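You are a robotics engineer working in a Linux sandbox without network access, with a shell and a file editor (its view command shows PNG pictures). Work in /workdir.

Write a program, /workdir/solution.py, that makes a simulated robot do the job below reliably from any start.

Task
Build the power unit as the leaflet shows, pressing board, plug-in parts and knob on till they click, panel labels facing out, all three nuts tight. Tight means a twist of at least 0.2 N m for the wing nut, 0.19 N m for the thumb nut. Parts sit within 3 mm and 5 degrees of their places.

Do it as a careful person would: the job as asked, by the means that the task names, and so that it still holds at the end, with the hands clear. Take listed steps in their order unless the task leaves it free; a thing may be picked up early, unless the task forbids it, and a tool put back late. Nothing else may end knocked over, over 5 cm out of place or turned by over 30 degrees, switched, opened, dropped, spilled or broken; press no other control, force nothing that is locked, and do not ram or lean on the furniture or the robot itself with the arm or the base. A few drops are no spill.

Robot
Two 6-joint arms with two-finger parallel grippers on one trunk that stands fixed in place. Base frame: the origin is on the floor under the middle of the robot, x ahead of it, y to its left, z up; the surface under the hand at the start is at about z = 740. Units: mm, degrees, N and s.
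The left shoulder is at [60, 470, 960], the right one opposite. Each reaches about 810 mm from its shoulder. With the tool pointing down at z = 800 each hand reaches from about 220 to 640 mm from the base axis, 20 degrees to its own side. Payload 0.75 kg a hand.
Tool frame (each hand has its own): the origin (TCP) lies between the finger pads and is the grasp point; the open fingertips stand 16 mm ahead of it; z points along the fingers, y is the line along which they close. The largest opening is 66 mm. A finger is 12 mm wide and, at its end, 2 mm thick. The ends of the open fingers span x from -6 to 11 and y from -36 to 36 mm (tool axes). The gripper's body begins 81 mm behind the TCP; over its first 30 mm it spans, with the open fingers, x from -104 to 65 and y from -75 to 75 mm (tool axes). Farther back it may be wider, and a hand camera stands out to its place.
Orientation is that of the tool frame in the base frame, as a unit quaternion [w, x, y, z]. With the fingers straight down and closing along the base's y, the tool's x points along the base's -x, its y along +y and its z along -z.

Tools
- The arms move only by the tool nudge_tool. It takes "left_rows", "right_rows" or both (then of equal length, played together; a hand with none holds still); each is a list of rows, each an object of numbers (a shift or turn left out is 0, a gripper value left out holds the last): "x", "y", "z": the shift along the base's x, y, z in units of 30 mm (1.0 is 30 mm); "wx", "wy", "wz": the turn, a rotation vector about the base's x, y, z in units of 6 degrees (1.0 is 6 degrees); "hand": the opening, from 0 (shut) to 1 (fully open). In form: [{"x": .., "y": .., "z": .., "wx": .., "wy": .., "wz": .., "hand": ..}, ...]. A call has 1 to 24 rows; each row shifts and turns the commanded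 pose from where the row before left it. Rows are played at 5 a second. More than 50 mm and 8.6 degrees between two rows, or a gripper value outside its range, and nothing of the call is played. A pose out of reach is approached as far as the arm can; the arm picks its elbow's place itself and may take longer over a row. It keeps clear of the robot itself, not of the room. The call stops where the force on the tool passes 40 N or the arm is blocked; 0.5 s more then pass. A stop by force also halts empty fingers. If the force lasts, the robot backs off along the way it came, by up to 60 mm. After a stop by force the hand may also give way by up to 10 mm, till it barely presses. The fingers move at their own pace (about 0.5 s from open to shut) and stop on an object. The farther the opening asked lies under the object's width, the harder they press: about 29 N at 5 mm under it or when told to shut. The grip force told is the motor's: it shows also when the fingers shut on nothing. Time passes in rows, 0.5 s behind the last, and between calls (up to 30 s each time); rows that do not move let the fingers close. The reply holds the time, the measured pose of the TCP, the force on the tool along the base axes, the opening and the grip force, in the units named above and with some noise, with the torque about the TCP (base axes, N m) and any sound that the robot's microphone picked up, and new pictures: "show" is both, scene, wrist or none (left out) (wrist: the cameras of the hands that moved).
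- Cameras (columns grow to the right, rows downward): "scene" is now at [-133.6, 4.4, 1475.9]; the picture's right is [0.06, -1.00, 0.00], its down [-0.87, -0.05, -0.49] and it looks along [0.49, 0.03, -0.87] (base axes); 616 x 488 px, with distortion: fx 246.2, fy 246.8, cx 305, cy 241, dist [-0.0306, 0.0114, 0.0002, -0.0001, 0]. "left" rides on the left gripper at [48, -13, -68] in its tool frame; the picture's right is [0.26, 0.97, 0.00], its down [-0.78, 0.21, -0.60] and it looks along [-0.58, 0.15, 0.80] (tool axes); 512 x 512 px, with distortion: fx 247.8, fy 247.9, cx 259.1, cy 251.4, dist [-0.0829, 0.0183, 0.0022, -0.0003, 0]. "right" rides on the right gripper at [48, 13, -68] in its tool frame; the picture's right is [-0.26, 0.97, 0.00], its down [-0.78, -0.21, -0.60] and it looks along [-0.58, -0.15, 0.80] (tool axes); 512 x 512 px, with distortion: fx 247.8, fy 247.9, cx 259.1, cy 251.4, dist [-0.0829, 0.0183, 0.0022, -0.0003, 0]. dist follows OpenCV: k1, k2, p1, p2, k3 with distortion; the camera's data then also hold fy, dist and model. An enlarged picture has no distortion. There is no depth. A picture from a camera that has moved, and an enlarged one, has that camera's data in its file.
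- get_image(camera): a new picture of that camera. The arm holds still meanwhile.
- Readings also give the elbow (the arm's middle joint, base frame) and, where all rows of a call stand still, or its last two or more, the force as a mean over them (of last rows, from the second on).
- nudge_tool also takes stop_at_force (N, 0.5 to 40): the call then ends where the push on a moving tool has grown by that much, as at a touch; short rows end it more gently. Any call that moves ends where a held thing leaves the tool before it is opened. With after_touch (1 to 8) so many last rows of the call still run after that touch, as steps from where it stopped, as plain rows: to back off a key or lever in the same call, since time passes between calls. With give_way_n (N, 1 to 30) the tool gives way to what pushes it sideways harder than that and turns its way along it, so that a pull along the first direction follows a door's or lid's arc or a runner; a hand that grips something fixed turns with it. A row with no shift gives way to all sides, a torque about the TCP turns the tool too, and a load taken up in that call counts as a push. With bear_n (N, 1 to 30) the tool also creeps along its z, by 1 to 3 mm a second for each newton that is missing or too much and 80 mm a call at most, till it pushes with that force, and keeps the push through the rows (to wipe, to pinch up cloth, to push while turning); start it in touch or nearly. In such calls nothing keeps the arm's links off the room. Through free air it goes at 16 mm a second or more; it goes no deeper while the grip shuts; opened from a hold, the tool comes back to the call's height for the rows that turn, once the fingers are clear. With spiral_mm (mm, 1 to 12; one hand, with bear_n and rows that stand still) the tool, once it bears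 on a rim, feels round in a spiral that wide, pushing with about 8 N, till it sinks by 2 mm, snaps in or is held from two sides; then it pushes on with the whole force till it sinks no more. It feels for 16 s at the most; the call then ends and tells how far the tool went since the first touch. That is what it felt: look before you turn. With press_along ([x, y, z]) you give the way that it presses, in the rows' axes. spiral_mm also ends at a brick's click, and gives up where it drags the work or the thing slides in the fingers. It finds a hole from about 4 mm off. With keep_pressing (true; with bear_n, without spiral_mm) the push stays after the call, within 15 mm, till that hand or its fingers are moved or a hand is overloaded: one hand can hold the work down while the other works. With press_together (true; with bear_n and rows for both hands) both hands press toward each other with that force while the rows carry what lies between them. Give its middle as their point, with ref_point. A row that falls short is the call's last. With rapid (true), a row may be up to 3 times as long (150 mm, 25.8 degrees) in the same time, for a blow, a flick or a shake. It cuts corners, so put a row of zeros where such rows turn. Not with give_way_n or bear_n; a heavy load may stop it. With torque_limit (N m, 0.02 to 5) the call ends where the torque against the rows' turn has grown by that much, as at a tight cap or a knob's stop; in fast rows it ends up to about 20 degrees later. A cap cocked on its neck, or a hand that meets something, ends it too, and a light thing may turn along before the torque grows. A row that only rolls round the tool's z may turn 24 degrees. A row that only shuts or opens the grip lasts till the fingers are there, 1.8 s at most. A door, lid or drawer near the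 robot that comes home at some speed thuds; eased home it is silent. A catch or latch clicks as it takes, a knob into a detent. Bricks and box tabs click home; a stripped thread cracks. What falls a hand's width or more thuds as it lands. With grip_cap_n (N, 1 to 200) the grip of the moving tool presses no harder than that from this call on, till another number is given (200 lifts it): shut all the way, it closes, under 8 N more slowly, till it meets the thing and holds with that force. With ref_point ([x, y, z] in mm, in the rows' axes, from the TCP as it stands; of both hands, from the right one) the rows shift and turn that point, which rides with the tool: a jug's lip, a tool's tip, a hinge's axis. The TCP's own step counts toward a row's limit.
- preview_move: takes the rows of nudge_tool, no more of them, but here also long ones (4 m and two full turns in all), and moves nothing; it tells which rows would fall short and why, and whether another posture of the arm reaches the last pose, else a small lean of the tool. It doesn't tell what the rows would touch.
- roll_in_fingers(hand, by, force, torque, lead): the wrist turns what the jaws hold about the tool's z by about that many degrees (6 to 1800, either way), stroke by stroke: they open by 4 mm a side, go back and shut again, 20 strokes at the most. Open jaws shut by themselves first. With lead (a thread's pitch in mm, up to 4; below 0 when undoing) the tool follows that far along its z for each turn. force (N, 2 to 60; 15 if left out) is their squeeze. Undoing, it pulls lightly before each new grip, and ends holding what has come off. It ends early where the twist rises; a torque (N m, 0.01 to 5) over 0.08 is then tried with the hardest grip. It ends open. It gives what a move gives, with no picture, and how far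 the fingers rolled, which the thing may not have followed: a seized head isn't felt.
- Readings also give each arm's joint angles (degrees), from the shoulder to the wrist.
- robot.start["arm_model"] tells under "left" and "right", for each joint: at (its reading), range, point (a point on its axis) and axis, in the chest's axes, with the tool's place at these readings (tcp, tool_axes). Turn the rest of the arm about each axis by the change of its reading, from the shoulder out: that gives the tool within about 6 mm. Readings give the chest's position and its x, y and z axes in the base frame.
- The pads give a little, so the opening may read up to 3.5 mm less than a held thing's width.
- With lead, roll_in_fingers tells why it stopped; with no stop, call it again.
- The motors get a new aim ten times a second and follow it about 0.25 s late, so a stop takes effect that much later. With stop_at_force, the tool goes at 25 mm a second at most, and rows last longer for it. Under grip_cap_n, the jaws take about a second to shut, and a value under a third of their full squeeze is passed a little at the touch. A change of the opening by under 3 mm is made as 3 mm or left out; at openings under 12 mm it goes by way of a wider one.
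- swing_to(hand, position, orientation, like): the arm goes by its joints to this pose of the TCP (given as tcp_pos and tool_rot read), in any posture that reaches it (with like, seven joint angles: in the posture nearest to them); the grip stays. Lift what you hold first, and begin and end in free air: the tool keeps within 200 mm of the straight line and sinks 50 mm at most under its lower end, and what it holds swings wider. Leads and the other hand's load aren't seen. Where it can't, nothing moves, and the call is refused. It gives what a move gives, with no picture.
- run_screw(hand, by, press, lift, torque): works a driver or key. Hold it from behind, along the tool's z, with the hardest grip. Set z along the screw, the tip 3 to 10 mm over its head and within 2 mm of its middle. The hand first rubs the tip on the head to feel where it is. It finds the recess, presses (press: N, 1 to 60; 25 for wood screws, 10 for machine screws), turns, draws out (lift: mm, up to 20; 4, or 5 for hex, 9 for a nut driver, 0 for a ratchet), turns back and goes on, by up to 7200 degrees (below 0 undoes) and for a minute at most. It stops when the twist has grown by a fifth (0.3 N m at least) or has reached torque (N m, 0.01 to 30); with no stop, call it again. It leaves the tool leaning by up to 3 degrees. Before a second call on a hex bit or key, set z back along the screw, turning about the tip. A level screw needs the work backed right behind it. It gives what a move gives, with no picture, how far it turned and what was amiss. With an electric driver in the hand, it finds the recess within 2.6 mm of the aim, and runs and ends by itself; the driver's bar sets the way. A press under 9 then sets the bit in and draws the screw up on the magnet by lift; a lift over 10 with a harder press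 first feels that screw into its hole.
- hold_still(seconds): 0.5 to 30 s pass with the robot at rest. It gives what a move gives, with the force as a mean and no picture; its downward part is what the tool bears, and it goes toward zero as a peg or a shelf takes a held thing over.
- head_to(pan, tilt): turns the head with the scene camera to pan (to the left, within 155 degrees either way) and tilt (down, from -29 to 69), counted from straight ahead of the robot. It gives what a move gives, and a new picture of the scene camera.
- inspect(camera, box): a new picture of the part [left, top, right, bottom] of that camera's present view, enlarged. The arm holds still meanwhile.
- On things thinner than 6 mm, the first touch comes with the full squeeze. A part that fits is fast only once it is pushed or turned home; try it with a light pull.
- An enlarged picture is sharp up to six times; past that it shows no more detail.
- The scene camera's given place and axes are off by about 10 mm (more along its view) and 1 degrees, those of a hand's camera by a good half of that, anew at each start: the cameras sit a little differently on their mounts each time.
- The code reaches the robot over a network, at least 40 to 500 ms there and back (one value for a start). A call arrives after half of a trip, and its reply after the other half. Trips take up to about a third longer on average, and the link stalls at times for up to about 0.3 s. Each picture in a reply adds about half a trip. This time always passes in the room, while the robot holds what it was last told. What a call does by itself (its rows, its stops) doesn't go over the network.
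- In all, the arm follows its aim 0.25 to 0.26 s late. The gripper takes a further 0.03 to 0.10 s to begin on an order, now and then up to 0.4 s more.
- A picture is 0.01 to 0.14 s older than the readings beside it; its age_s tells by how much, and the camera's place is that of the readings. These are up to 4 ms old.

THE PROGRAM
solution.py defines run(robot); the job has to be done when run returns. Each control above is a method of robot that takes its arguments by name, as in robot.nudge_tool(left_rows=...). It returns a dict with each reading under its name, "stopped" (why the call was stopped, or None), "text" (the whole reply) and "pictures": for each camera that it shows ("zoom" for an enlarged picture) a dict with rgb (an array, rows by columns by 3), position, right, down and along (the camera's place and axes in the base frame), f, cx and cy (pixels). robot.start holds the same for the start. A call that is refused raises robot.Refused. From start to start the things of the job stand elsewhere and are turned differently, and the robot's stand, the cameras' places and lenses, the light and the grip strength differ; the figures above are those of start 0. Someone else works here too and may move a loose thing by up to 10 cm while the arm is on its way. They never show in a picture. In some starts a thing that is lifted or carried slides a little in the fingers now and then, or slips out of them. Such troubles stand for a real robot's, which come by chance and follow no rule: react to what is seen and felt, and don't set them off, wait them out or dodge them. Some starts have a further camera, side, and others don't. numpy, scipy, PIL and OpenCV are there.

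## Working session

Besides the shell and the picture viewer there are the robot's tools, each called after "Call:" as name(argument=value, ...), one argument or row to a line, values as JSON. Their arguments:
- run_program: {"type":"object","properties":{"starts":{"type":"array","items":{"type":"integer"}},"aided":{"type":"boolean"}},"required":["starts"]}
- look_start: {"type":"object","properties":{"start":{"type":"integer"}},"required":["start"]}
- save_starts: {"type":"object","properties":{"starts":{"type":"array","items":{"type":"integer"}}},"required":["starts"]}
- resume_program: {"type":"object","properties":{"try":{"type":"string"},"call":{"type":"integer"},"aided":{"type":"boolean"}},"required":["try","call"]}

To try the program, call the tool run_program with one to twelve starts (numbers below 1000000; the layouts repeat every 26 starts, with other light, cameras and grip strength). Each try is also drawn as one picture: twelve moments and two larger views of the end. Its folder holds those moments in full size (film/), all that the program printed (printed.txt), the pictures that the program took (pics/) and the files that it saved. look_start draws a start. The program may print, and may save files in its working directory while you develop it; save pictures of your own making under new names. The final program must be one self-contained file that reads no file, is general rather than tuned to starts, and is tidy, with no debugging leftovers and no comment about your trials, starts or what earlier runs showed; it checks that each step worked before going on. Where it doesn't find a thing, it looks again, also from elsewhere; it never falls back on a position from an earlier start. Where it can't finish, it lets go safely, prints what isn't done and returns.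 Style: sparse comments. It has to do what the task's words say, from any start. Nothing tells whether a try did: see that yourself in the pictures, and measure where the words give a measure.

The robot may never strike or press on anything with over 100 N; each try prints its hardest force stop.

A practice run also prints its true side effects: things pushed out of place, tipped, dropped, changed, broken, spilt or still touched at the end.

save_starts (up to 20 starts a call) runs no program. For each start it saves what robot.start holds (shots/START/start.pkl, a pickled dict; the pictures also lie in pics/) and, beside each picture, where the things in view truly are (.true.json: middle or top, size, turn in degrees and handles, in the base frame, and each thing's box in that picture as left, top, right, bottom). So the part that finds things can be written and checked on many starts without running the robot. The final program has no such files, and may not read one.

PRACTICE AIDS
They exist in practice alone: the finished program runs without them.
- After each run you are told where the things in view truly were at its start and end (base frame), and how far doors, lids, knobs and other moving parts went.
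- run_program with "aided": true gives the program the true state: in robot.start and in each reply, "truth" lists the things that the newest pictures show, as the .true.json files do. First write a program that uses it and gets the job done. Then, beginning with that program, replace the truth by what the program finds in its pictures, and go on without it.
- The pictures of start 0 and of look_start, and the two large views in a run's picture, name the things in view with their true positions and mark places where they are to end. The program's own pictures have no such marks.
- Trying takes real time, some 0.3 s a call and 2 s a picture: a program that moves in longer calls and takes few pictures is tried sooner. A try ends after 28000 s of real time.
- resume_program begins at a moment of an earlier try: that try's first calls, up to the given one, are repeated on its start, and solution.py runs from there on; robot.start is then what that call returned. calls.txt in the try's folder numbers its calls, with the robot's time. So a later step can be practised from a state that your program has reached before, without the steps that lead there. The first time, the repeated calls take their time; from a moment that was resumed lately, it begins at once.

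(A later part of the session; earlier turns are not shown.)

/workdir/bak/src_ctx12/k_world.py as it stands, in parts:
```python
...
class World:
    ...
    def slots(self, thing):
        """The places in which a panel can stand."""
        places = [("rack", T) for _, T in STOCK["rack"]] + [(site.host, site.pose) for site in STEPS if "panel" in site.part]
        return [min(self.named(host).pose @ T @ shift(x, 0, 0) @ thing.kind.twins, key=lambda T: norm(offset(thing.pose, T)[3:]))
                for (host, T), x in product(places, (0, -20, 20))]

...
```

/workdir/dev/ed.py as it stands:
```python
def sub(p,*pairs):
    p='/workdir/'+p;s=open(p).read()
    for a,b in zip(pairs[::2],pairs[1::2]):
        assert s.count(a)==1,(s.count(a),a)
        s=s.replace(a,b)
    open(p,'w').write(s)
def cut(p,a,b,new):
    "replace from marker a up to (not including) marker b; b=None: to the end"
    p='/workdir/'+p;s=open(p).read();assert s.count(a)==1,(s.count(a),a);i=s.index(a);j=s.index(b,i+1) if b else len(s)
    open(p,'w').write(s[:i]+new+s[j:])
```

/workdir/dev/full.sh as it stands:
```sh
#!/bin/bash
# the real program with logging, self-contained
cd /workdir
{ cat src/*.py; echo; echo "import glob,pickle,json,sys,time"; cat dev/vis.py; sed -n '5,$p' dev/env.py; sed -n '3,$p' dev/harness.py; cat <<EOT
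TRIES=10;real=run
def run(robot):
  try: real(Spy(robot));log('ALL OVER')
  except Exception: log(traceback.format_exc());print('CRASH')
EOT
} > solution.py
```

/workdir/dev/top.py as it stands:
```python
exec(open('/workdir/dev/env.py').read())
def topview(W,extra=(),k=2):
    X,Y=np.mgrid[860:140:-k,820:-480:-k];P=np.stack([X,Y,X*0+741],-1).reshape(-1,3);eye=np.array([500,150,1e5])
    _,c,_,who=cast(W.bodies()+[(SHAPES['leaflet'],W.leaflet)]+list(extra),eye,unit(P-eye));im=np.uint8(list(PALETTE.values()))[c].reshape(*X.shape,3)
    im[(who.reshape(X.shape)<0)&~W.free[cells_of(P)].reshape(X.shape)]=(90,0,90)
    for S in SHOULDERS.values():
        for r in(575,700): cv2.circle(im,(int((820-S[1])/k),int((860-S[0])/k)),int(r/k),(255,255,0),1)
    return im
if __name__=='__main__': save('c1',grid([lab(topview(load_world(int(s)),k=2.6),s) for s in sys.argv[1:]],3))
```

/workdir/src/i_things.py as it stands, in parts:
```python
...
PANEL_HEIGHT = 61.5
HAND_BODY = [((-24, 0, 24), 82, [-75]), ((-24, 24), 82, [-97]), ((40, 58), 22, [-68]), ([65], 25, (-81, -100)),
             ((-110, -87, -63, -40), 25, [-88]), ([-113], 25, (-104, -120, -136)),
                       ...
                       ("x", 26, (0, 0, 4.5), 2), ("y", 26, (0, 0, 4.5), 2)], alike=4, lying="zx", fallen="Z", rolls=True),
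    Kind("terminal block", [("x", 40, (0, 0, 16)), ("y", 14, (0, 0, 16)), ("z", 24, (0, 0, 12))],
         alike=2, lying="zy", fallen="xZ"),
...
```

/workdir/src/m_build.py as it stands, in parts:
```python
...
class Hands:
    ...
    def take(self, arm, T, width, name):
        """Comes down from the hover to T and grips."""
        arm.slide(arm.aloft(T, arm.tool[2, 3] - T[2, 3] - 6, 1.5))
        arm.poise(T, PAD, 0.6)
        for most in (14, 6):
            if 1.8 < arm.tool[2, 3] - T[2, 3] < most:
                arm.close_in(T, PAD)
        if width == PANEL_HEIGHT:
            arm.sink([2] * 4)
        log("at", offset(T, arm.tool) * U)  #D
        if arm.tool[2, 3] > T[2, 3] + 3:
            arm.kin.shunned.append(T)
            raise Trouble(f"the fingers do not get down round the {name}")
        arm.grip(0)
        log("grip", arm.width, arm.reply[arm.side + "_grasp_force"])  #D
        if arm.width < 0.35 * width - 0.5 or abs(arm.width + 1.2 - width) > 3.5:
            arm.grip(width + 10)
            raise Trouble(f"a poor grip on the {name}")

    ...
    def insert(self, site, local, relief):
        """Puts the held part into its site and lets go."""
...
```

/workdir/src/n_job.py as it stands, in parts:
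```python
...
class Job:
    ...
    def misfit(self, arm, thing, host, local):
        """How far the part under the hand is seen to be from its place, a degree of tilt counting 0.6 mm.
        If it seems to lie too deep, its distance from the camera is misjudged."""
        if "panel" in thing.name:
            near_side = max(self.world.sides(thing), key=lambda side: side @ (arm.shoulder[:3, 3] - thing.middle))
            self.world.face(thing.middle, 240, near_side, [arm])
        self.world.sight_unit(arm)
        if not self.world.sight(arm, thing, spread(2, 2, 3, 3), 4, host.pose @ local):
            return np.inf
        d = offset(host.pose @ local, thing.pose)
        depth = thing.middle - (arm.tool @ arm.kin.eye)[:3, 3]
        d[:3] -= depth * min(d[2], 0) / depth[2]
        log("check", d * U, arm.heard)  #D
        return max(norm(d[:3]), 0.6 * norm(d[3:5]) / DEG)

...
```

```bash
cd /workdir && sed -n 1,108p src/c_parts.py
```

```text
# ---------------------------------------------------------------- the parts
# Each stands on z = 0 as it sits in the unit: x along the unit, -y its front, keyed corner at +x +y.

def rod(r, z0, z1, colour, use="bts", x=0.0, y=0.0, r_top=None):
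    outline = circle(r)
    return prism(outline + (x, y), z0, z1, colour, use, outline * (r_top or r) / r + (x, y))


def spot(outline, z, colour):
    return prism(outline, z, z + 0.05, colour, "t")


def socket(x, y, w, d, z0, z1, colour, cut=0.0):
    a, b = w / 2 + 0.45, d / 2 + 0.45
    section = [(0, z0), (2.55, z0), (2.55, z1), (1.2, z1), (0, z1 - 1.2)]
    mitres = [[(s * (a + out), t * (b + out), z) for out, z in section]
              for s, t in ((1, 1), (-1, 1), (-1, -1), (1, -1))]
    walls = [Solid(mitres[i - 1], mitres[i], colour, "s") for i in range(4)]
    if cut:
        walls.append(prism([(a, b), (a - cut, b), (a, b - cut)], z0, z1 - 1.2, colour))
    return [s.at(shift(x, y, 0)) for s in walls]


def plug(w, d, cut, colour):
    tabs = [block(s * (w / 2 + 0.05), s * (w / 2 - 8), -2, 2, -0.05, 3, "metal") for s in (-1, 1)]
    return [prism(keyed(w, d, cut), 0, 7, colour), *tabs]


def chassis_solids():
    side = [block(120, 132, -73.5, 73.5, 0, 67.9, "teal"), block(125, 132, -82, 82, 0, 67.9, "teal"),
            block(120, 125, 76.5, 82, 0, 67.9, "teal", "bs"), block(120, 125, -82, -76.5, 0, 67.9, "teal", "bs"),
            rod(3, 68, 81.5, "white", "bs", 126), rod(3, 81.5, 83, "white", "ts", 126, 0, 2)]
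    posts = [(-28, 56), (-28, -56), (108, 56), (40, 0), (24, 57), (108, -57)]
    return [block(-124, 124, -81.8, 81.8, 0, 6, "grey"), block(38.3, 101.6, -109.8, -81, 0, 6, "grey"),
            *side, *[s.at(rz(np.pi)) for s in side],
            rod(3, 6, 44, "metal", "", -80, 34), rod(3, 44, 57.5, "metal", "s", -80, 34),
            rod(3, 57.5, 59, "metal", "ts", -80, 34, 2),
            *[rod(4.5, 6, 11.55, "white", "bts", x, y) for x, y in posts],
            *[rod(2.6, 11.7, 20, "white", "", x, y, 1.5) for x, y in posts[4:]],
            *socket(-80, -40, 15, 50, 6, 22, "black"), *socket(70, -98, 40, 14, 6, 12, "green", 4)]


def board_solids():
    solids = [prism(rect(150, 124), 0, 2, "pcb"), spot(rect(44, 24, 34, 40), 2.2, "pink"),
              prism(rect(22, 12, -4.7, 2), 2, 24, "black"), prism(blunted(14, 22, 2) + (-4.7, 2), 4, 19.3, "yellow"),
              *socket(-50, 40, 26, 26, 2, 8, "cream", 5), *socket(-50, 2, 26, 26, 2, 8, "cream", 5),
              *socket(-48, -38, 32, 28, 2, 8, "cream", 5), *socket(-6, -42, 22, 30, 2, 8, "cream", 5),
              *socket(34, 40, 50, 30, 2, 8, "cream")]
    for y in (-8, -40):
        for s in (-1, 1):
            solids += [prism(rect(9, 14, 43 + s * 19.5, y), 2, 7, "metal", "t"),
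                       prism(rect(2.4, 12, 43 + s * 27.2, y), 2, 14.6, "cream"),
                       *[prism(rect(9, 1.6, 43 + s * 19.5, y + t * 7.6), 2, 21, "metal", "",
                               rect(9, 1.6, 43 + s * 19.5, y + t * 9.4)) for t in (-1, 1)]]
    return solids


def lid_solids():
    return [prism(rect(268, 164), 0, 2, "white"),
            *[spot(rect(3.3, 36, x, 50), 2.1, "ink") for x in range(-100, 101, 10)],
            *[spot(circle(3.7, x), 2, "metal") for x in (-126, 126)],
            prism(blunted(104, 13, 2), 20, 24, "black"), prism(rect(100, 9), 24, 26, "black", ""),
            *[prism(rect(11, 11, x), 2, 20, "black", "") for x in (-45, 45)],
            rod(7.3, 2, 3.5, "grey", "", 70, -48), rod(3, 3.5, 16.5, "metal", "", 70, -48)]


def capacitor_solids():
    return [*plug(26, 26, 5, "black"), rod(11.87, 7, 42, "navy", "bs"), rod(11.87, 42, 43, "navy", r_top=10.9),
            spot(circle(9.5), 43.2, "metal"), block(-3.1, 3.1, 10, 12.1, 7, 41.5, "white")]


def relay_solids():
    return [*plug(22, 30, 5, "black"), prism(rect(19.9, 27.8), 7, 31.3, "red", "bs"),
            prism(rect(19.9, 27.8), 31.3, 32.3, "red", top=rect(18, 26))]


def terminal_solids():
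    places = (-15, -5, 5, 15)
    return [*plug(40, 14, 4, "green"), prism(rect(39.8, 13.7), 7.6, 23.2, "green", "bs"),
            prism(rect(39.8, 13.7), 23.2, 24.2, "green", top=rect(38, 12)),
            *[spot(circle(2.7, x), 24.5, "white") for x in places],
            *[spot(rect(6, 6.5, x, 14.5), 6.9, "ink").at(rx(90 * DEG)) for x in places]]


def wing_nut_solids():
    wing = prism([(6.3, 1), (17, 5.1), (17, 14), (10.1, 14), (6.3, 9)], -1.9, 1.9, "metal")
    return [rod(7.1, 0, 9, "metal"), spot(circle(3.35), 9, "grey"),
            wing.at(rx(90 * DEG)), wing.at(rz(np.pi) @ rx(90 * DEG))]


def fuse_solids():
    cap = [rod(7.07, 15.5, 25.1, "metal", "bs"), rod(7.07, 25.1, 25.6, "metal", "ts", r_top=6.6)]
    along_z = [rod(7, -15.5, 15.5, "white", "s"), *cap, *[s.at(rx(np.pi)) for s in cap]]
    return [s.at(shift(0, 0, 7.1) @ ry(90 * DEG)) for s in along_z]


def panel_solids(colour, prints):
    plate = prism([(-121, 0), (121, 0), (124, 3), (124, 61.5), (-124, 61.5), (-124, 3)], -1, 1, colour)
    return [s.at(rx(90 * DEG)) for s in (plate, *prints)]


def stand_solids(length, width, x, y, gap, clip, height):
    return [prism(rect(length, width), 0, 4, "black"),
            *[prism(rect(clip, 3, i * x, j * y + k * gap), 4, height, "black", "")
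              for i, j, k in product((-1, 1), repeat=3)]]
```

```bash
cd /workdir && cat > /tmp/e1.py <<'E'
import sys;sys.path.insert(0,'dev')
from ed import *
sub('src/n_job.py',
'''        If it seems to lie too deep, its distance from the camera is misjudged."""''',
'''        If it seems to lie too deep, its distance from the camera is misjudged. A panel that is down is held by its slots."""''',
'''        d[:3] -= depth * min(d[2], 0) / depth[2]
''','''        d[:3] -= depth * min(d[2], 0) / depth[2]
        d[:2] *= 0.6 if "panel" in thing.name else 1
''')
sub('src/i_things.py','((-24, 24), 82, [-97])','((-30, 30), 82, [-97])',
'[("x", 40, (0, 0, 16)), ("y", 14, (0, 0, 16)), ("z", 24','[("x", 40, (0, 0, 17.5)), ("y", 14, (0, 0, 17.5)), ("z", 24')
sub('src/m_build.py','abs(arm.width + 1.2 - width) > 3.5','abs(arm.width + 0.8 - width) > 3.9')
E
python3 /tmp/e1.py; python3 dev/lint.py; awk 'length>130{print FILENAME": "FNR": "length}' src/*.py; cat dev/lint.py; cat dev/p2.py | head -40; ls dev/W*.pkl | wc -l
```

```text
attr? {'CELLS', 'SPREAD', 'as_rotvec', 'from_matrix', 'askew', 'setter', 'from_rotvec', 'CORNER'}
name? set() unused set()
2807 lines; long: 5
src/f_motion.py: 262: 136
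src/k_world.py: 46: 132
src/k_world.py: 58: 131
src/k_world.py: 274: 131
src/k_world.py: 282: 139
src/k_world.py: 449: 132
# crude check: attributes used but never defined, names never defined, definitions never used
import ast,glob,builtins,sys,numpy as np,cv2,re
src=''.join(l for f in sorted(glob.glob('/workdir/src/*.py')) for l in open(f) if not l.rstrip().endswith('#D'));t=ast.parse(src)
N=list(ast.walk(t));da={n.attr for n in N if isinstance(n,ast.Attribute) and isinstance(n.ctx,ast.Store)};df={n.name for n in N if isinstance(n,(ast.FunctionDef,ast.ClassDef))}
nt=set(' '.join(re.findall(r'namedtuple\("\w+", "(.*)"',src)).split())
ua={n.attr for n in N if isinstance(n,ast.Attribute) and isinstance(n.ctx,ast.Load)};lib=set().union(*[dir(x) for x in(np,np.ndarray,np.linalg,cv2,str,list,dict,np.add,np.random.default_rng(),np.random)])
print('attr?',ua-da-df-nt-lib-{'ConvexHull','Refused','align_vectors','as_matrix','equations','environ','nudge_tool','get_image','inspect','start','query','detectAndCompute','pt'})
dn={n.id for n in N if isinstance(n,ast.Name) and isinstance(n.ctx,ast.Store)}|{(a.asname or a.name) for n in N if isinstance(n,(ast.Import,ast.ImportFrom)) for a in n.names};ar={n.arg for n in N if isinstance(n,ast.arg)}
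un={n.id for n in N if isinstance(n,ast.Name) and isinstance(n.ctx,ast.Load)}
print('name?',un-dn-df-ar-set(dir(builtins))-{n.name for n in N if isinstance(n,ast.ExceptHandler)},'unused',(dn|df|da|ar)-un-ua-{'_','run','__init__','__len__'})
print(len(src.splitlines()),'lines; long:',sum(len(l)>130 for l in src.splitlines()))
if len(sys.argv)>1: open('/workdir/solution.py','w').write(src)
# offline dry run of the job's planning, with motions stubbed
exec(open('/workdir/dev/top.py').read().split("if __name__")[0])
tl=lambda T:round(np.arccos(min(1,-T[2,2]))/DEG)
OUT=[]
class Dry:
    load=None
    def carry(s,th,r):
        for k in range(5):
            c,a,AP,G,w=r.pick(th.pose)
            if a is None: raise Trouble('XXX')
            c2,P,fin=r.put(a,G,w);OUT.append('~'*int(norm(offset(AP,G)[3:])/.19)+f'{a.side[0].upper()}{round(tl(th.pose@G)/10) or ""}>{round(tl(P@G)/10) or ""}');th.pose=P
            if k==0: c0=c
            if fin or not len(r.goals): OUT.append('(%.1f)'%c0 if c0>3.5 else '');return P
    def drag(s,arm,T,move):
        ch=W.named('chassis');ch.pose=dragged(ch.pose,apply(inv(ch.pose)@T,PAD),unit(move),norm(move))[-1];OUT.append(f'[{arm.side[0]}{tl(T)} {move[0]:.0f},{move[1]:.0f}]')
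ims=[]
for s in sys.argv[1:]:
    W=load_world(int(s));OUT.clear();t0=time.process_time();J=Job.__new__(Job);J.world,J.hands,J.sites=W,Dry(),list(STEPS);J.refind=lambda t:0;W.check_unit=lambda:0;P0=W.named('chassis').pose
    pa=J.put_aside
    def aside(ts,f):
        for t in ts: OUT.append('{'+t.name[:4]);pa([t],f);OUT.append('}')
    J.put_aside=aside
    for site in STEPS:
        host=W.named(site.host);th=min([t for t in W.things if t.name==site.part and not t.host],key=lambda t:norm(t.middle-host.middle));OUT.append(' '+site.part[:3]+':')
        for attempt in range(3):
          try:
            J.get_ready(th);r=J.open_route(th,site)
            if W.overreach(W.named('chassis').pose,[site])[0]>0: OUT.append('FAR')
            J.hands.carry(th,r);break
          except Trouble as e: OUT.append('!!!'+str(e)[-12:])
        th.host,th.local=host,site.pose;del J.sites[0]
    d=offset(P0,W.named('chassis').pose);print(s,round(time.process_time()-t0),''.join(OUT),'moved %.0f %.0f'%(norm(d[:3]),d[5]/DEG));ims.append(lab(topview(W,k=2.6),s))
save('c1',grid(ims,3))
25
```

```bash
cd /workdir && cat src/f_motion.py
```

```text
# ---------------------------------------------------------------- moving an arm with soft, sticky joints

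STIFFNESS = np.array([43, 265, 227, 78, 37, 10.4]) * 1000
SAG = np.array([0, 0.133, 0.11, 0, 0, 0]) * DEG / 1000
PLAY = np.array([0.13, 0.0, 0.38, 0.17, 0.15, 0.2]) * DEG
OPENING = 66.0
ROW_UNITS = np.repeat((30, 6 * DEG), 3)
DOWN = ry(np.pi)
CLEAR_SIGHT = unit(np.array([0, -0.4, 1]))
PARK = np.array([0, -20, 115, 0, 85, 0]) * DEG


class Trouble(Exception):
    """A step did not go as planned."""


class Stopped(Trouble):
    """The robot ended a move early."""


class Missing(Trouble):
    """A part is gone from where it was put in."""


class Home(Trouble):
    """A part at its place holds against a light pull."""


class Arm:
    def __init__(self, robot, side):
        self.robot, self.side, self.shoulder = robot, side, shift(SHOULDERS[side])
        self.heard, self.twists = "", []
        self.lens, self.bench_tint, self.balance = None, None, np.ones(3, np.float32)
        self.note(robot.start)
        self.kin = Kinematics(side)
        self.aim = self.q + self.lead(self.q, 0)

    def nominal(self, q):
        return chain(self.shoulder, q)[-1]

    def note(self, reply):
        q = np.delete(reply[self.side + "_joint angles"], 2) * DEG
        q[[0, 3, 5]] *= -1 if self.side == "left" else 1
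        frames = chain(self.shoulder, q)
        J = jacobian(frames, frames[-1, :3, 3])[:3]
        miss = reply[self.side + "_tcp_pos"] - frames[-1, :3, 3]
        self.reply, self.q = reply, q + J.T @ np.linalg.solve(J @ J.T + 250 ** 2 * np.eye(3), miss)
        self.width = reply[self.side + "_width"]
        self.listen(reply)

    def listen(self, reply):
        self.heard += "".join(line for line in reply["text"].splitlines() if line.startswith("heard"))
        return reply

    @property
    def tool(self):
        return self.kin.tool(self.q)

    @property
    def clicked(self):
        return "click" in self.heard or "snap" in self.heard

    @property
    def parked(self):
        return abs(self.q - PARK).max() < 5 * DEG

    @property
    def squeezing(self):
        return self.reply[self.side + "_grasp_force"] > 8

    @property
    def torque(self):
        return self.reply[self.side + "_wrist_torque"][2]

    def lead(self, q, way):
        """How far the aim lies ahead of joints that move this way."""
        torque = gravity(chain(self.shoulder, q))
        return way * (PLAY + (0, 0.1 * DEG / 1000 * max(torque[1], 2000), 0, 0, 0, 0)) - SAG * torque

    def leverage(self, q):
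        """The motion of the pads per motion of the joints."""
        frames = chain(self.kin.base, q + self.kin.bent(q))
        return jacobian(frames, apply(frames[-1], PAD))

    def nudge(self, steps, width=None, **options):
        rows = [dict(zip(("x", "y", "z", "wx", "wy", "wz"), (step / ROW_UNITS).tolist())) for step in steps]
        if width is not None:
            rows[0]["hand"] = float(np.clip(width / OPENING, 0, 1))
        for i in range(0, len(rows), 24):
            self.note(self.robot.nudge_tool(**{self.side + "_rows": rows[i:i + 24]}, **options))
            if self.reply["stopped"] or "out of reach" in self.reply["text"]:
                self.aim = self.q + self.lead(self.q, 0)
                self.kin.shunned += [] if "left the tool" in self.reply["text"] else [self.tool]
                raise Stopped(f"the {self.side} arm fell short ({self.reply['stopped'] or 'out of reach'})")

    def grip(self, width, **options):
        self.nudge(np.zeros((2, 6)), width, **options)

    def play(self, path, width=None, push=None, **options):
        """Leads the joints through the path, a row each; with `push`, against something, with a force and torque each."""
        steps, last, T = [], self.q, self.nominal(self.aim)
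        rest = self.lead(last, 0)
        way = np.clip((self.aim - last - rest) / (self.lead(last, 1) - rest), -1, 1)
        if push is not None:
            way = np.sign(push[0] @ self.leverage(last)) * (0, push[0][2] != 0, 0, 0, 0, push[0][5] != 0)
        for i, q in enumerate(path):
            way = np.clip(way + (q - last) / (0.03 * DEG), -1, 1)
            aim = q + self.lead(q, way) + (0 if push is None else push[i] @ self.leverage(q) / STIFFNESS)
            last, before, T = q, T, self.nominal(aim)
            step = offset(before, T)
            parts = int(max(norm(step[:3]) / 48, norm(step[3:]) / (8.5 * DEG))) + 1
            steps += [step / parts] * parts
        self.nudge(steps, width, **options)
        self.aim = self.q + self.lead(self.q, way) if push is None else aim

    def relax(self):
        self.play([self.q] * 2, push=np.zeros((2, 6)))

    def shove(self, force):
        """Presses down and eases off again in one call, so that no click falls between two calls."""
        self.play([self.q] * 8, push=np.outer([force] * 7 + [2], (0, 0, -1, 0, 0, 0)))

    def jiggle(self, twist):
        """Bears down lightly while it leans to all sides in turn, and twists to and fro."""
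        pushes = [(1.5 * np.cos(a), 1.5 * np.sin(a), -3, 0, 0, 6000 * twist * np.sin(1.5 * a)) for a in np.arange(12) * 60 * DEG]
        self.play([self.q] * 13, push=np.array([*pushes, (0, 0, -2, 0, 0, 0)]))

    def stroke(self, T, axis, relief):
        """The joint path that turns the hand from T clockwise about the upright axis, as far as it goes."""
        tools = np.array([about(axis, rz(-a * DEG)) @ T for a in range(0, 335, 5)])
        good = (slack(self.kin.rough_joints(tools)) > 0) & (relief.pinch(tools, 36, True) < 3)
        return np.array([self.kin.joints(T) for T in tools[:np.argmin(np.r_[good, False])]])

    def twist(self, path, before):
        """Turns on along the path, bearing down lightly. Returns the twist beyond that of free running, N m,
        as a mean of several readings if it is high or was so before."""
        self.play(path, push=[np.array([0, 0, -1.5, 0, 0, -1])] * len(path))
        self.twists.append(self.torque)
        readings, free = self.twists[-1:], np.median(self.twists)
        while len(readings) < 5 and max(np.mean(readings) - free, before) > 0.16:
            self.nudge(np.zeros((1, 6)))
            readings.append(self.torque)
            log("readings", np.array(readings) * 100, free)  #D
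        return np.mean(readings) - free

    def take_up_play(self):
        """Brings the shoulder's aim to where that joint is about to sink."""
        before, play = self.aim, (self.q + self.lead(self.q, 0.8) - self.aim) * (0, 1, 0, 0, 0, 0)
        if play[1] > 0.25 * DEG:
            self.aim = before + play
            log("play", play[1] / DEG)  #D
            self.nudge([offset(self.nominal(before), self.nominal(self.aim))])

    def creep(self, move, free=True):
        """Shifts the hand down without turning its aim, which it follows far more steadily."""
        before, frames = self.q, chain(self.shoulder, self.q)
        gain = self.leverage(self.q) @ np.linalg.inv(jacobian(frames, frames[-1, :3, 3]))
        step, rows = np.linalg.solve(gain[:3, :3], move), int(norm(move) / 4) + 1
        self.aim = joints_for(inv(self.shoulder) @ shift(step) @ self.nominal(self.aim))
        self.nudge([np.r_[step / rows, 0, 0, 0]] * rows)
        if free:
            way = np.sign(self.q - before) * (abs(self.q - before) > 0.15 * DEG)
            self.aim = self.q + np.clip(self.aim - self.q, *(self.lead(self.q, np.where(way, way, k)) for k in (-1, 1)))

    def paced(self, path, speed=40.0):
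        """The dense joint path in rows of at most `speed` mm, easing in and out."""
        path = np.array(path)
        poses = [self.nominal(q) for q in path]
        steps = np.array([offset(a, b) for a, b in zip(poses, poses[1:])])
        length = np.r_[0, np.cumsum(np.maximum(norm(steps[:, :3], axis=1) / speed, norm(steps[:, 3:], axis=1) / (7.4 * DEG)))]
        n = int(length[-1] + 1) + (length[-1] > 0.5)
        pace = np.minimum(np.minimum(np.arange(n), np.arange(n)[::-1]) + 0.5, 1)
        at = np.cumsum(pace) / pace.sum() * length[-1]
        return np.array([np.interp(at, length, joint) for joint in path.T]).T

    def follow(self, path, width=None, speed=40.0):
        self.play(self.paced(path, speed), width)

    def swing(self, q, width=None):
        self.follow(np.linspace(self.q, q, 20), width)

    def line(self, start, end, step):
        d = offset(start, end)
        n = int(max(norm(d[:3]) / step, norm(d[3:]) / (6 * DEG))) + 1
        return [self.kin.joints(moved(start, d * k / n)) for k in range(1, n + 1)]

    def slide(self, T, speed=12.0, width=None):
        self.play(self.line(self.tool, T, speed), width)

    def rise(self, height, speed=12.0):
        self.slide(raised(self.tool, height), speed)

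    def miss(self, T, points):
        """How far sideways these points of the tool are from where T puts them."""
        return norm((apply(T, points) - apply(self.tool, points))[..., :2], axis=-1).max()

    def bearings(self, T):
        out = unit((T - self.shoulder)[:3, 3] * (1, 1, 0))
        return np.array([out, np.cross(UP, out), UP])

    def aloft(self, T, height, reserve):
        return shift((reserve, reserve, height) @ self.bearings(T)) @ T

    def poise(self, T, point, slant=1.0):
        """Comes down over T on a slant, so that no joint has to turn back through its play."""
        if self.tool[2, 3] < T[2, 3] + 24:
            self.slide(self.aloft(T, 32, 3.5 * slant))
        self.slide(self.aloft(T, 17, 2.2 * slant), 8)
        self.close_in(self.aloft(T, 7, 0.7 * slant), point)

    def close_in(self, T, point):
        self.take_up_play()
        axes, radius = self.bearings(T), norm((T - self.shoulder)[:2, 3])
        out, side, up = axes @ (apply(T, point) - apply(self.tool, point))
        if -0.1 < side < 0.4:
            side = 0
        else:
            side += (np.sign(side) * PLAY[0] - self.aim[0] + self.q[0]) * radius * (0.8 if side > 0 else 0.5)
        self.creep((min(out, 0), side, min(up, 0)) @ axes)

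    def sink(self, steps, most=2.3):
        """Goes straight down by these steps, till the hand is held up and has lately fallen `most` mm short."""
        short = 0.0
        self.take_up_play()
        for step in steps:
            height = self.tool[2, 3]
            self.creep(-step * UP, free=False)
            short = max(0.7 * short + 0.9 * step - height + self.tool[2, 3], 0)
            if short > most:
                break

    def travel(self, T, relief, width=None, load=np.zeros((0, 3))):
        """Takes the hand and its load over everything to T."""
        points = np.vstack([hand_at(self.width), hand_at(width or 0), load])
        ends = np.array([self.q, self.kin.joints(T)])
        drawn_in = np.where((1, 0, 0, 0, 0, 1), ends, PARK)
        for straight, corners in ((True, ends), (False, ends), (False, [ends[0], *drawn_in, ends[1]])):
            way = [q for a, b in zip(corners, corners[1:])
                   for q in np.linspace(a, b, 3 + int((abs(b - a) * (30, 30, 25, 12, 12, 8)).max()))]
            poses = np.array([self.kin.tool(q) for q in way])
            if straight:
                poses[:, :3, 3] = np.linspace(poses[0, :3, 3], T[:3, 3], len(poses))
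            lift = np.maximum(relief.lift(posed(poses, points)) + 16, 0)
            z = np.pad(poses[:, 2, 3] + np.minimum(lift, 170), 1)
            z = np.max([z[2:], z[1:-1], z[:-2]], 0)
            poses[:, 2, 3] = np.minimum(np.maximum.accumulate(z), np.maximum.accumulate(z[::-1])[::-1])
            path = np.array([self.q, *self.line(self.tool, poses[0], 15), *map(self.kin.joints, poses[1:]),
                             *self.line(poses[-1], T, 15)])
            if lift.max() < 170 and slack(path).min() > -7 * DEG and abs(np.diff(path, axis=0)).max() < 25 * DEG:
                break
        path[:, 1] = np.minimum(path[:, 1], HIGHEST[1])
        if poses[0, 2, 3] > self.tool[2, 3] + 25:
            start = len(self.line(self.tool, poses[0], 15))
            self.follow(path[:start + 1], speed=25)
            path = np.vstack([self.q, path[start:]])
        self.follow(path, width, 30 if len(load) else 40)

    def watch(self, point):
        """Turns the camera to the point from near the shoulder."""
        postures = [np.r_[heading(point - self.shoulder[:3, 3]), np.array([-35, 120, 0, pitch, 0]) * DEG] for pitch in range(20, 90, 3)]
        self.swing(max(postures, key=lambda q: unit(apply(inv(self.kin.tool(q) @ self.kin.eye), point)) @ CLEAR_SIGHT))

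    def close_view(self, points, margin):
        """An enlarged picture of these points and `margin` mm around them."""
        p = apply(inv(self.tool @ self.kin.eye), points)
        p[:, 2] = np.maximum(p[:, 2], 0.6 * norm(p[:, :2], axis=1))
        pixels = np.clip(cv2.projectPoints(p, 0 * UP, 0 * UP, *self.lens)[0][:, 0], 0, 512)
        half = np.clip(np.ptp(pixels, axis=0).max() / 2 + margin * self.lens[0][0, 0] / p[:, 2].mean(), 50, 256)
        middle = np.clip((pixels.min(0) + pixels.max(0)) / 2, half, 512 - half)
        return self.picture([*(middle - half), *(middle + half)] if half < 215 else None)

    def picture(self, box=None):
        if box is None:
            picture = self.listen(self.robot.get_image(camera=self.side))["pictures"][self.side]
            self.lens = lens_of(picture)
        else:
            picture = self.listen(self.robot.inspect(camera=self.side, box=[int(b) for b in box]))["pictures"]["zoom"]
        view = View(picture)
        view.arm, view.width = self, self.width
        view.q = joints_for(inv(self.shoulder) @ view.read @ inv(MOUNTS[self.side]))
        return self.locate(view)

    def locate(self, view):
        view.tool = self.kin.tool(view.q)
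        view.pose, view.hand = view.tool @ self.kin.eye, finger_bodies(view.tool, view.width)
        return view
```

```bash
cd /workdir && ls dev/W*.pkl | tr '\n' ' '; (timeout 550 python3 dev/p2.py 0 1 2 3 4 5 6 7 8 9 10 11 12 > /tmp/pa.txt 2>&1 &  timeout 550 python3 dev/p2.py 13 14 15 16 17 18 19 20 21 22 23 24 25 > /tmp/pb.txt 2>&1; wait); cat /tmp/pa.txt /tmp/pb.txt | cut -c1-420
```

```text
dev/W0.pkl dev/W1.pkl dev/W10.pkl dev/W11.pkl dev/W12.pkl dev/W13.pkl dev/W14.pkl dev/W15.pkl dev/W16.pkl dev/W17.pkl dev/W18.pkl dev/W19.pkl dev/W2.pkl dev/W20.pkl dev/W21.pkl dev/W22.pkl dev/W23.pkl dev/W24.pkl dev/W3.pkl dev/W4.pkl dev/W5.pkl dev/W6.pkl dev/W7.pkl dev/W8.pkl dev/W9.pkl 0 6  sea:L1>1 boa:~L2>2 tra:L> dis:L1>1 win:R>L> cho:R>L> cap:L>L4>5L>(4.1) cap:~R4>5L>(4.0) hea:R>L> rel:R4>5L> fus:L> fus:L> ter:L>L4>5L>(4.0) fan:R>L> fro:L> rea:L> lid:L> kno:R5>5L>(3.7) thu:L> thu:L> moved 0 0
1 6  sea:L> boa:R>R3>3 tra:L> dis:L> win:L> cho:R1>1L> cap:L1>1L4>5L>(4.5) cap:L1>1L4>5L>(4.2) hea:R1>1L2>2 rel:R1>1R4>5L>(4.2) fus:[r10 -70,0]R1>1 fus:R1>1 ter:L3>3L>L4>5L>(6.4) fan:R>L> fro:L> rea:[l0 -100,0]L> lid:L> kno:R> thu:R>L> thu:R2>2 moved 79 8
2 6  sea:L> boa:~L3>3 tra:L> dis:L> win:R>L> cho:R>L> cap:L4>5L> cap:R>R4>5L1>1(4.5) hea:R>L2>2 rel:R3>3R4>5L>(5.5) fus:L> fus:L> ter:L>L4>5L>(3.9) fan:R3>3L> fro:L> rea:[l0 -110,0]L> lid:L> kno:L2>2 thu:L> thu:[l10 -87,-23]R>L> moved 89 5
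3 6  sea:L> boa:R3>3 tra:L> dis:L> win:R>L> cho:R>L> cap:R>L4>5L>(4.1) cap:R1>1R4>5L1>1(4.9) hea:[r10 -87,23]R1>1 rel:R4>5L> fus:R1>1 fus:R1>1 ter:R>R5>4L>(4.2) fan:R3>3L> fro:L> rea:[l0 -120,0]L> lid:L> kno:R> thu:R>L> thu:R> moved 93 7
4 7  sea:L> boa:{tranL>}{discR>}R>L> tra:L> dis:R>L> win:R2>2L> cho:R>L> cap:~R4>4R4>5L>(8.7) cap:R2>2R4>5L>(4.7) hea:R>L2>2 rel:R4>5L> fus:[r20 -120,0]R1>1 fus:R1>1 ter:R>L> fan:R2>2L> fro:L> rea:[l0 -68,18]L> lid:L> kno:R1>1 thu:R>L> thu:R> moved 85 -12
5 7  sea:L2>2 boa:{tranL>}{relaL>}R3>3L1>1 tra:L2>2 dis:R>L2>2 win:[l40 -116,31]R>L> cho:R1>1L1>1 cap:R4>5L> cap:R>R4>5L>(4.2) hea:R3>3L> rel:L>L4>5L1>1(4.5) fus:R>L> fus:{termL>}[l0 -97,26]R>L> ter:L>L5>4L>(4.1) fan:R>L1>1 fro:[l0 -78,-45]L> rea:L> lid:L> kno:R>L> thu:[l0 26,97]R>L> thu:R>L> moved 157 3
6 6  sea:L1>1 boa:~R4>4L3>3(6.7) tra:L> dis:L1>1 win:R>L> cho:R1>1L> cap:L2>2R4>5L>(4.5) cap:R4>5L> hea:~~L3>3L>(4.4) rel:R>R4>5L>(4.2) fus:L> fus:L> ter:R>R4>5L>(4.0) fan:R>L> fro:L> rea:L> lid:L> kno:R1>1L> thu:L> thu:R1>1L> moved 0 0
7 6  sea:L> boa:R3>3L2>2(3.6) tra:L1>1 dis:R1>1L> win:R1>1L> cho:L> cap:L4>5L> cap:L>L4>5L>(4.1) hea:R1>1L> rel:R4>5L> fus:L> fus:L> ter:~L2>2L4>5L>(5.3) fan:R1>1L> fro:L> rea:L> lid:L> kno:R>L> thu:R>L> thu:R>L> moved 0 0
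8 6  sea:L1>1 boa:L2>2 tra:L1>1 dis:L> win:L1>1 cho:R3>3L> cap:L>L4>5L>(4.0) cap:L>R4>5L>(4.0) hea:R5>5L>(3.7) rel:R>R4>5L>(4.1) fus:L> fus:L> ter:L4>5L> fan:R>L> fro:L> rea:L> lid:L> kno:L2>2 thu:L> thu:R>L> moved 0 0
9 6  sea:L1>1 boa:R4>4(3.7) tra:L1>1 dis:L1>1 win:[l0 -164,44]R>L> cho:~R5>5L>(4.7) cap:R4>5L> cap:R>R4>5L>(4.2) hea:~R4>4L1>1(4.2) rel:R1>1R4>5L>(4.2) fus:[l0 50,87]R>L> fus:R>L> ter:R4>5L> fan:R>L> fro:L> rea:L> lid:L> kno:R>L> thu:L1>1 thu:R>L1>1 moved 155 15
10 7  sea:L> boa:{tranL>}{discR>}R1>1L> tra:L> dis:R>L> win:R3>3L> cho:R>L> cap:R3>3R4>5L>(7.1) cap:R>R4>5L>(4.1) hea:R1>1L1>1 rel:R4>5L> fus:R>L1>1 fus:R>L> ter:L2>2L4>5L>(4.5) fan:R>L> fro:L> rea:[l0 -110,0]L> lid:L> kno:R>L> thu:R>L> thu:[l10 -25,43]R>L> moved 95 27
11 7  sea:L> boa:R>L4>4(5.1) tra:L> dis:L> win:L> cho:L> cap:L4>5L> cap:~R4>5L>(4.3) hea:R3>3L2>2 rel:L4>5L> fus:[l20 -35,61]L> fus:L> ter:L1>1L4>5L>(4.1) fan:R1>1L> fro:L> rea:[l0 -80,0]L> lid:L> kno:R3>3L> thu:L1>1 thu:R>L> moved 77 11
12 7  sea:L> boa:R2>2L1>1 tra:L> dis:L> win:L> cho:R1>1L> cap:R>L4>5L>(4.0) cap:~R4>5L>(3.9) hea:R1>1L> rel:~~R4>5L>(4.8) fus:L> fus:L> ter:L1>1R4>5L>(4.4) fan:L2>2 fro:L> rea:L> lid:L> kno:L> thu:[l10 -35,20]R1>1L> thu:R>L> moved 35 6
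13 7  sea:L2>2 boa:{tranL>}{discL>}R4>4L2>2(4.9) tra:L3>3 dis:L2>2 win:[l10 -180,0]R1>1L> cho:R>L> cap:R>R4>5L>(4.1) cap:R>R4>5L>(4.2) hea:R2>2L2>2 rel:R>R4>5L>(4.1) fus:[l30 -126,-34]R>L> fus:R>L> ter:R>R4>5L>(4.3) fan:R1>1L2>2 fro:L> rea:L> lid:L> kno:R2>2 thu:R2>2L> thu:[l10 18,68]R>L> moved 166 18
14 6  sea:L1>1 boa:L3>3 tra:L1>1 dis:L> win:R>L> cho:L> cap:R4>5L> cap:R>R4>5L>(4.1) hea:L> rel:R>R4>5L>(4.2) fus:L> fus:L> ter:L3>3L4>5L>(5.0) fan:R>L> fro:L> rea:L> lid:L> kno:R2>2L> thu:L> thu:L1>1 moved 0 0
15 6  sea:L> boa:R3>3L3>3(4.4) tra:L> dis:L> win:L> cho:R1>1L> cap:R4>5L> cap:R4>5L> hea:R>L1>1 rel:R>R4>5L>(4.1) fus:L> fus:L> ter:L5>4L> fan:R1>1L> fro:L> rea:[l0 -150,0]L> lid:L> kno:R>L> thu:L> thu:L2>2 moved 89 34
16 7  sea:L> boa:{tranL>}{capaL>}{termR>}{discL>}R1>1L1>1 tra:L> dis:L> win:R>L> cho:R>L> cap:L>L4>5L>(4.4) cap:R4>5L1>1(3.8) hea:[r20 -140,0]R2>2R1>1 rel:R4>5L> fus:R1>1 fus:R1>1 ter:R5>4L> fan:R>L> fro:L> rea:[l0 -130,75]L> lid:L> kno:R1>1 thu:R>L> thu:R1>1 moved 126 3
17 9  sea:L> boa:[l20 -145,39]R3>3 tra:R>L> dis:L> win:R>L> cho:R>L> cap:~~L5>5R4>5L>(9.1) cap:R4>5L> hea:R>L> rel:R4>5L> fus:R>L> fus:R>L> ter:R4>5L> fan:R>L> fro:L> rea:[l0 -49,49]L> lid:L> kno:R1>1L> thu:R>L> thu:R1>1 moved 94 -20
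18 6  sea:L1>1 boa:L2>2 tra:L> dis:L2>2 win:R>L> cho:R>L> cap:L4>5L> cap:R4>5L> hea:~L4>4L>(3.8) rel:R>R4>5L>(4.1) fus:L> fus:~L2>2L> ter:~L4>5L>(3.9) fan:R2>2L> fro:L> rea:L> lid:L> kno:R1>1L> thu:L> thu:R1>1L> moved 0 0
19 6  sea:L> boa:R1>1L2>2 tra:L> dis:L> win:R>L> cho:R>L> cap:R4>5L> cap:R4>5L> hea:R>L1>1 rel:R>R4>5L>(4.1) fus:L1>1 fus:L> ter:L>L4>5L>(3.9) fan:R>L> fro:L> rea:[l10 -106,28]L> lid:L> kno:R>L> thu:L> thu:R1>1 moved 49 -28
20 6  sea:L> boa:R3>3 tra:L> dis:L1>1 win:R1>1L> cho:R>L1>1 cap:R4>5L1>1(3.9) cap:[r20 -97,26]R5>4L1>1(3.6) hea:{termR>}[l0 -18,-68]R1>1 rel:R5>4R>(3.8) fus:R> fus:R> ter:~R5>4R>(3.8) fan:R>L> fro:L> rea:[l0 -180,0]L> lid:L> kno:R> thu:R>L> thu:R> moved 147 22
21 39  sea:L> boa:{thumR>}{heatR>}{wingR>}R4>4L2>2(4.4) tra:L> dis:L> win:R>L> cho:R>L> cap:L>R4>5L>(4.1) cap:[l0 -70,0]L4>4R4>5L>(5.8) hea:R>L> rel:R4>5L> fus:L> fus:L> ter:R5>4L> fan:R1>1L> fro:L> rea:L> lid:L> kno:R>L> thu:L1>1 thu:R>L> moved 32 -18
22 7  sea:L> boa:{tranL>}{termR1>1}R1>1L> tra:L> dis:R>L> win:R>L> cho:L3>3 cap:R>R4>5L>(4.2) cap:~R4>5L>(4.0) hea:R>L1>1 rel:R1>1R4>5L>(4.3) fus:L1>1 fus:L> ter:R>R4>5L>(4.0) fan:R>L> fro:L> rea:[l0 -70,0]L> lid:L> kno:R>L> thu:L1>1 thu:[l10 -70,0]R>L> moved 65 0
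23 6  sea:L2>2 boa:R1>1L4>4L1>1(4.8) tra:L2>2 dis:L2>2 win:[l20 -97,26]L1>1 cho:R>L> cap:R4>5L> cap:R3>3R4>5L>(5.1) hea:R>L> rel:R>R5>4L>(4.3) fus:R>L> fus:R>L> ter:R1>1R4>5L>(4.3) fan:R>L> fro:L> rea:L> lid:L> kno:R>L> thu:R>L> thu:R2>2 moved 95 9
24 19  sea:L> boa:{tranL>}[l0 -106,28]R3>3 tra:L> dis:L> win:R>L> cho:R2>2 cap:R4>5L> cap:R4>5L> hea:R>L> rel:R>R4>5L>(4.4) fus:R>L> fus:R>L1>1 ter:R>R5>4R1>1(4.6) fan:R1>1 fro:L> rea:L> lid:L> kno:L1>1 thu:R1>1 thu:[l10 -10,39]R>L> moved 117 1
Traceback (most recent call last):
  File "/workdir/dev/p2.py", line 18, in <module>
    W=load_world(int(s));OUT.clear();t0=time.process_time();J=Job.__new__(Job);J.world,J.hands,J.sites=W,Dry(),list(STEPS);J.refind=lambda t:0;W.check_unit=lambda:0;P0=W.named('chassis').pose
  File "<string>", line 87, in load_world
FileNotFoundError: [Errno 2] No such file or directory: '/workdir/dev/W25.pkl'
```

```bash
cd /workdir && cp -r src bak/src_ctx15
dev/full.sh && python3 -c "import ast;ast.parse(open('solution.py').read())"
```

```text
(no output)
```

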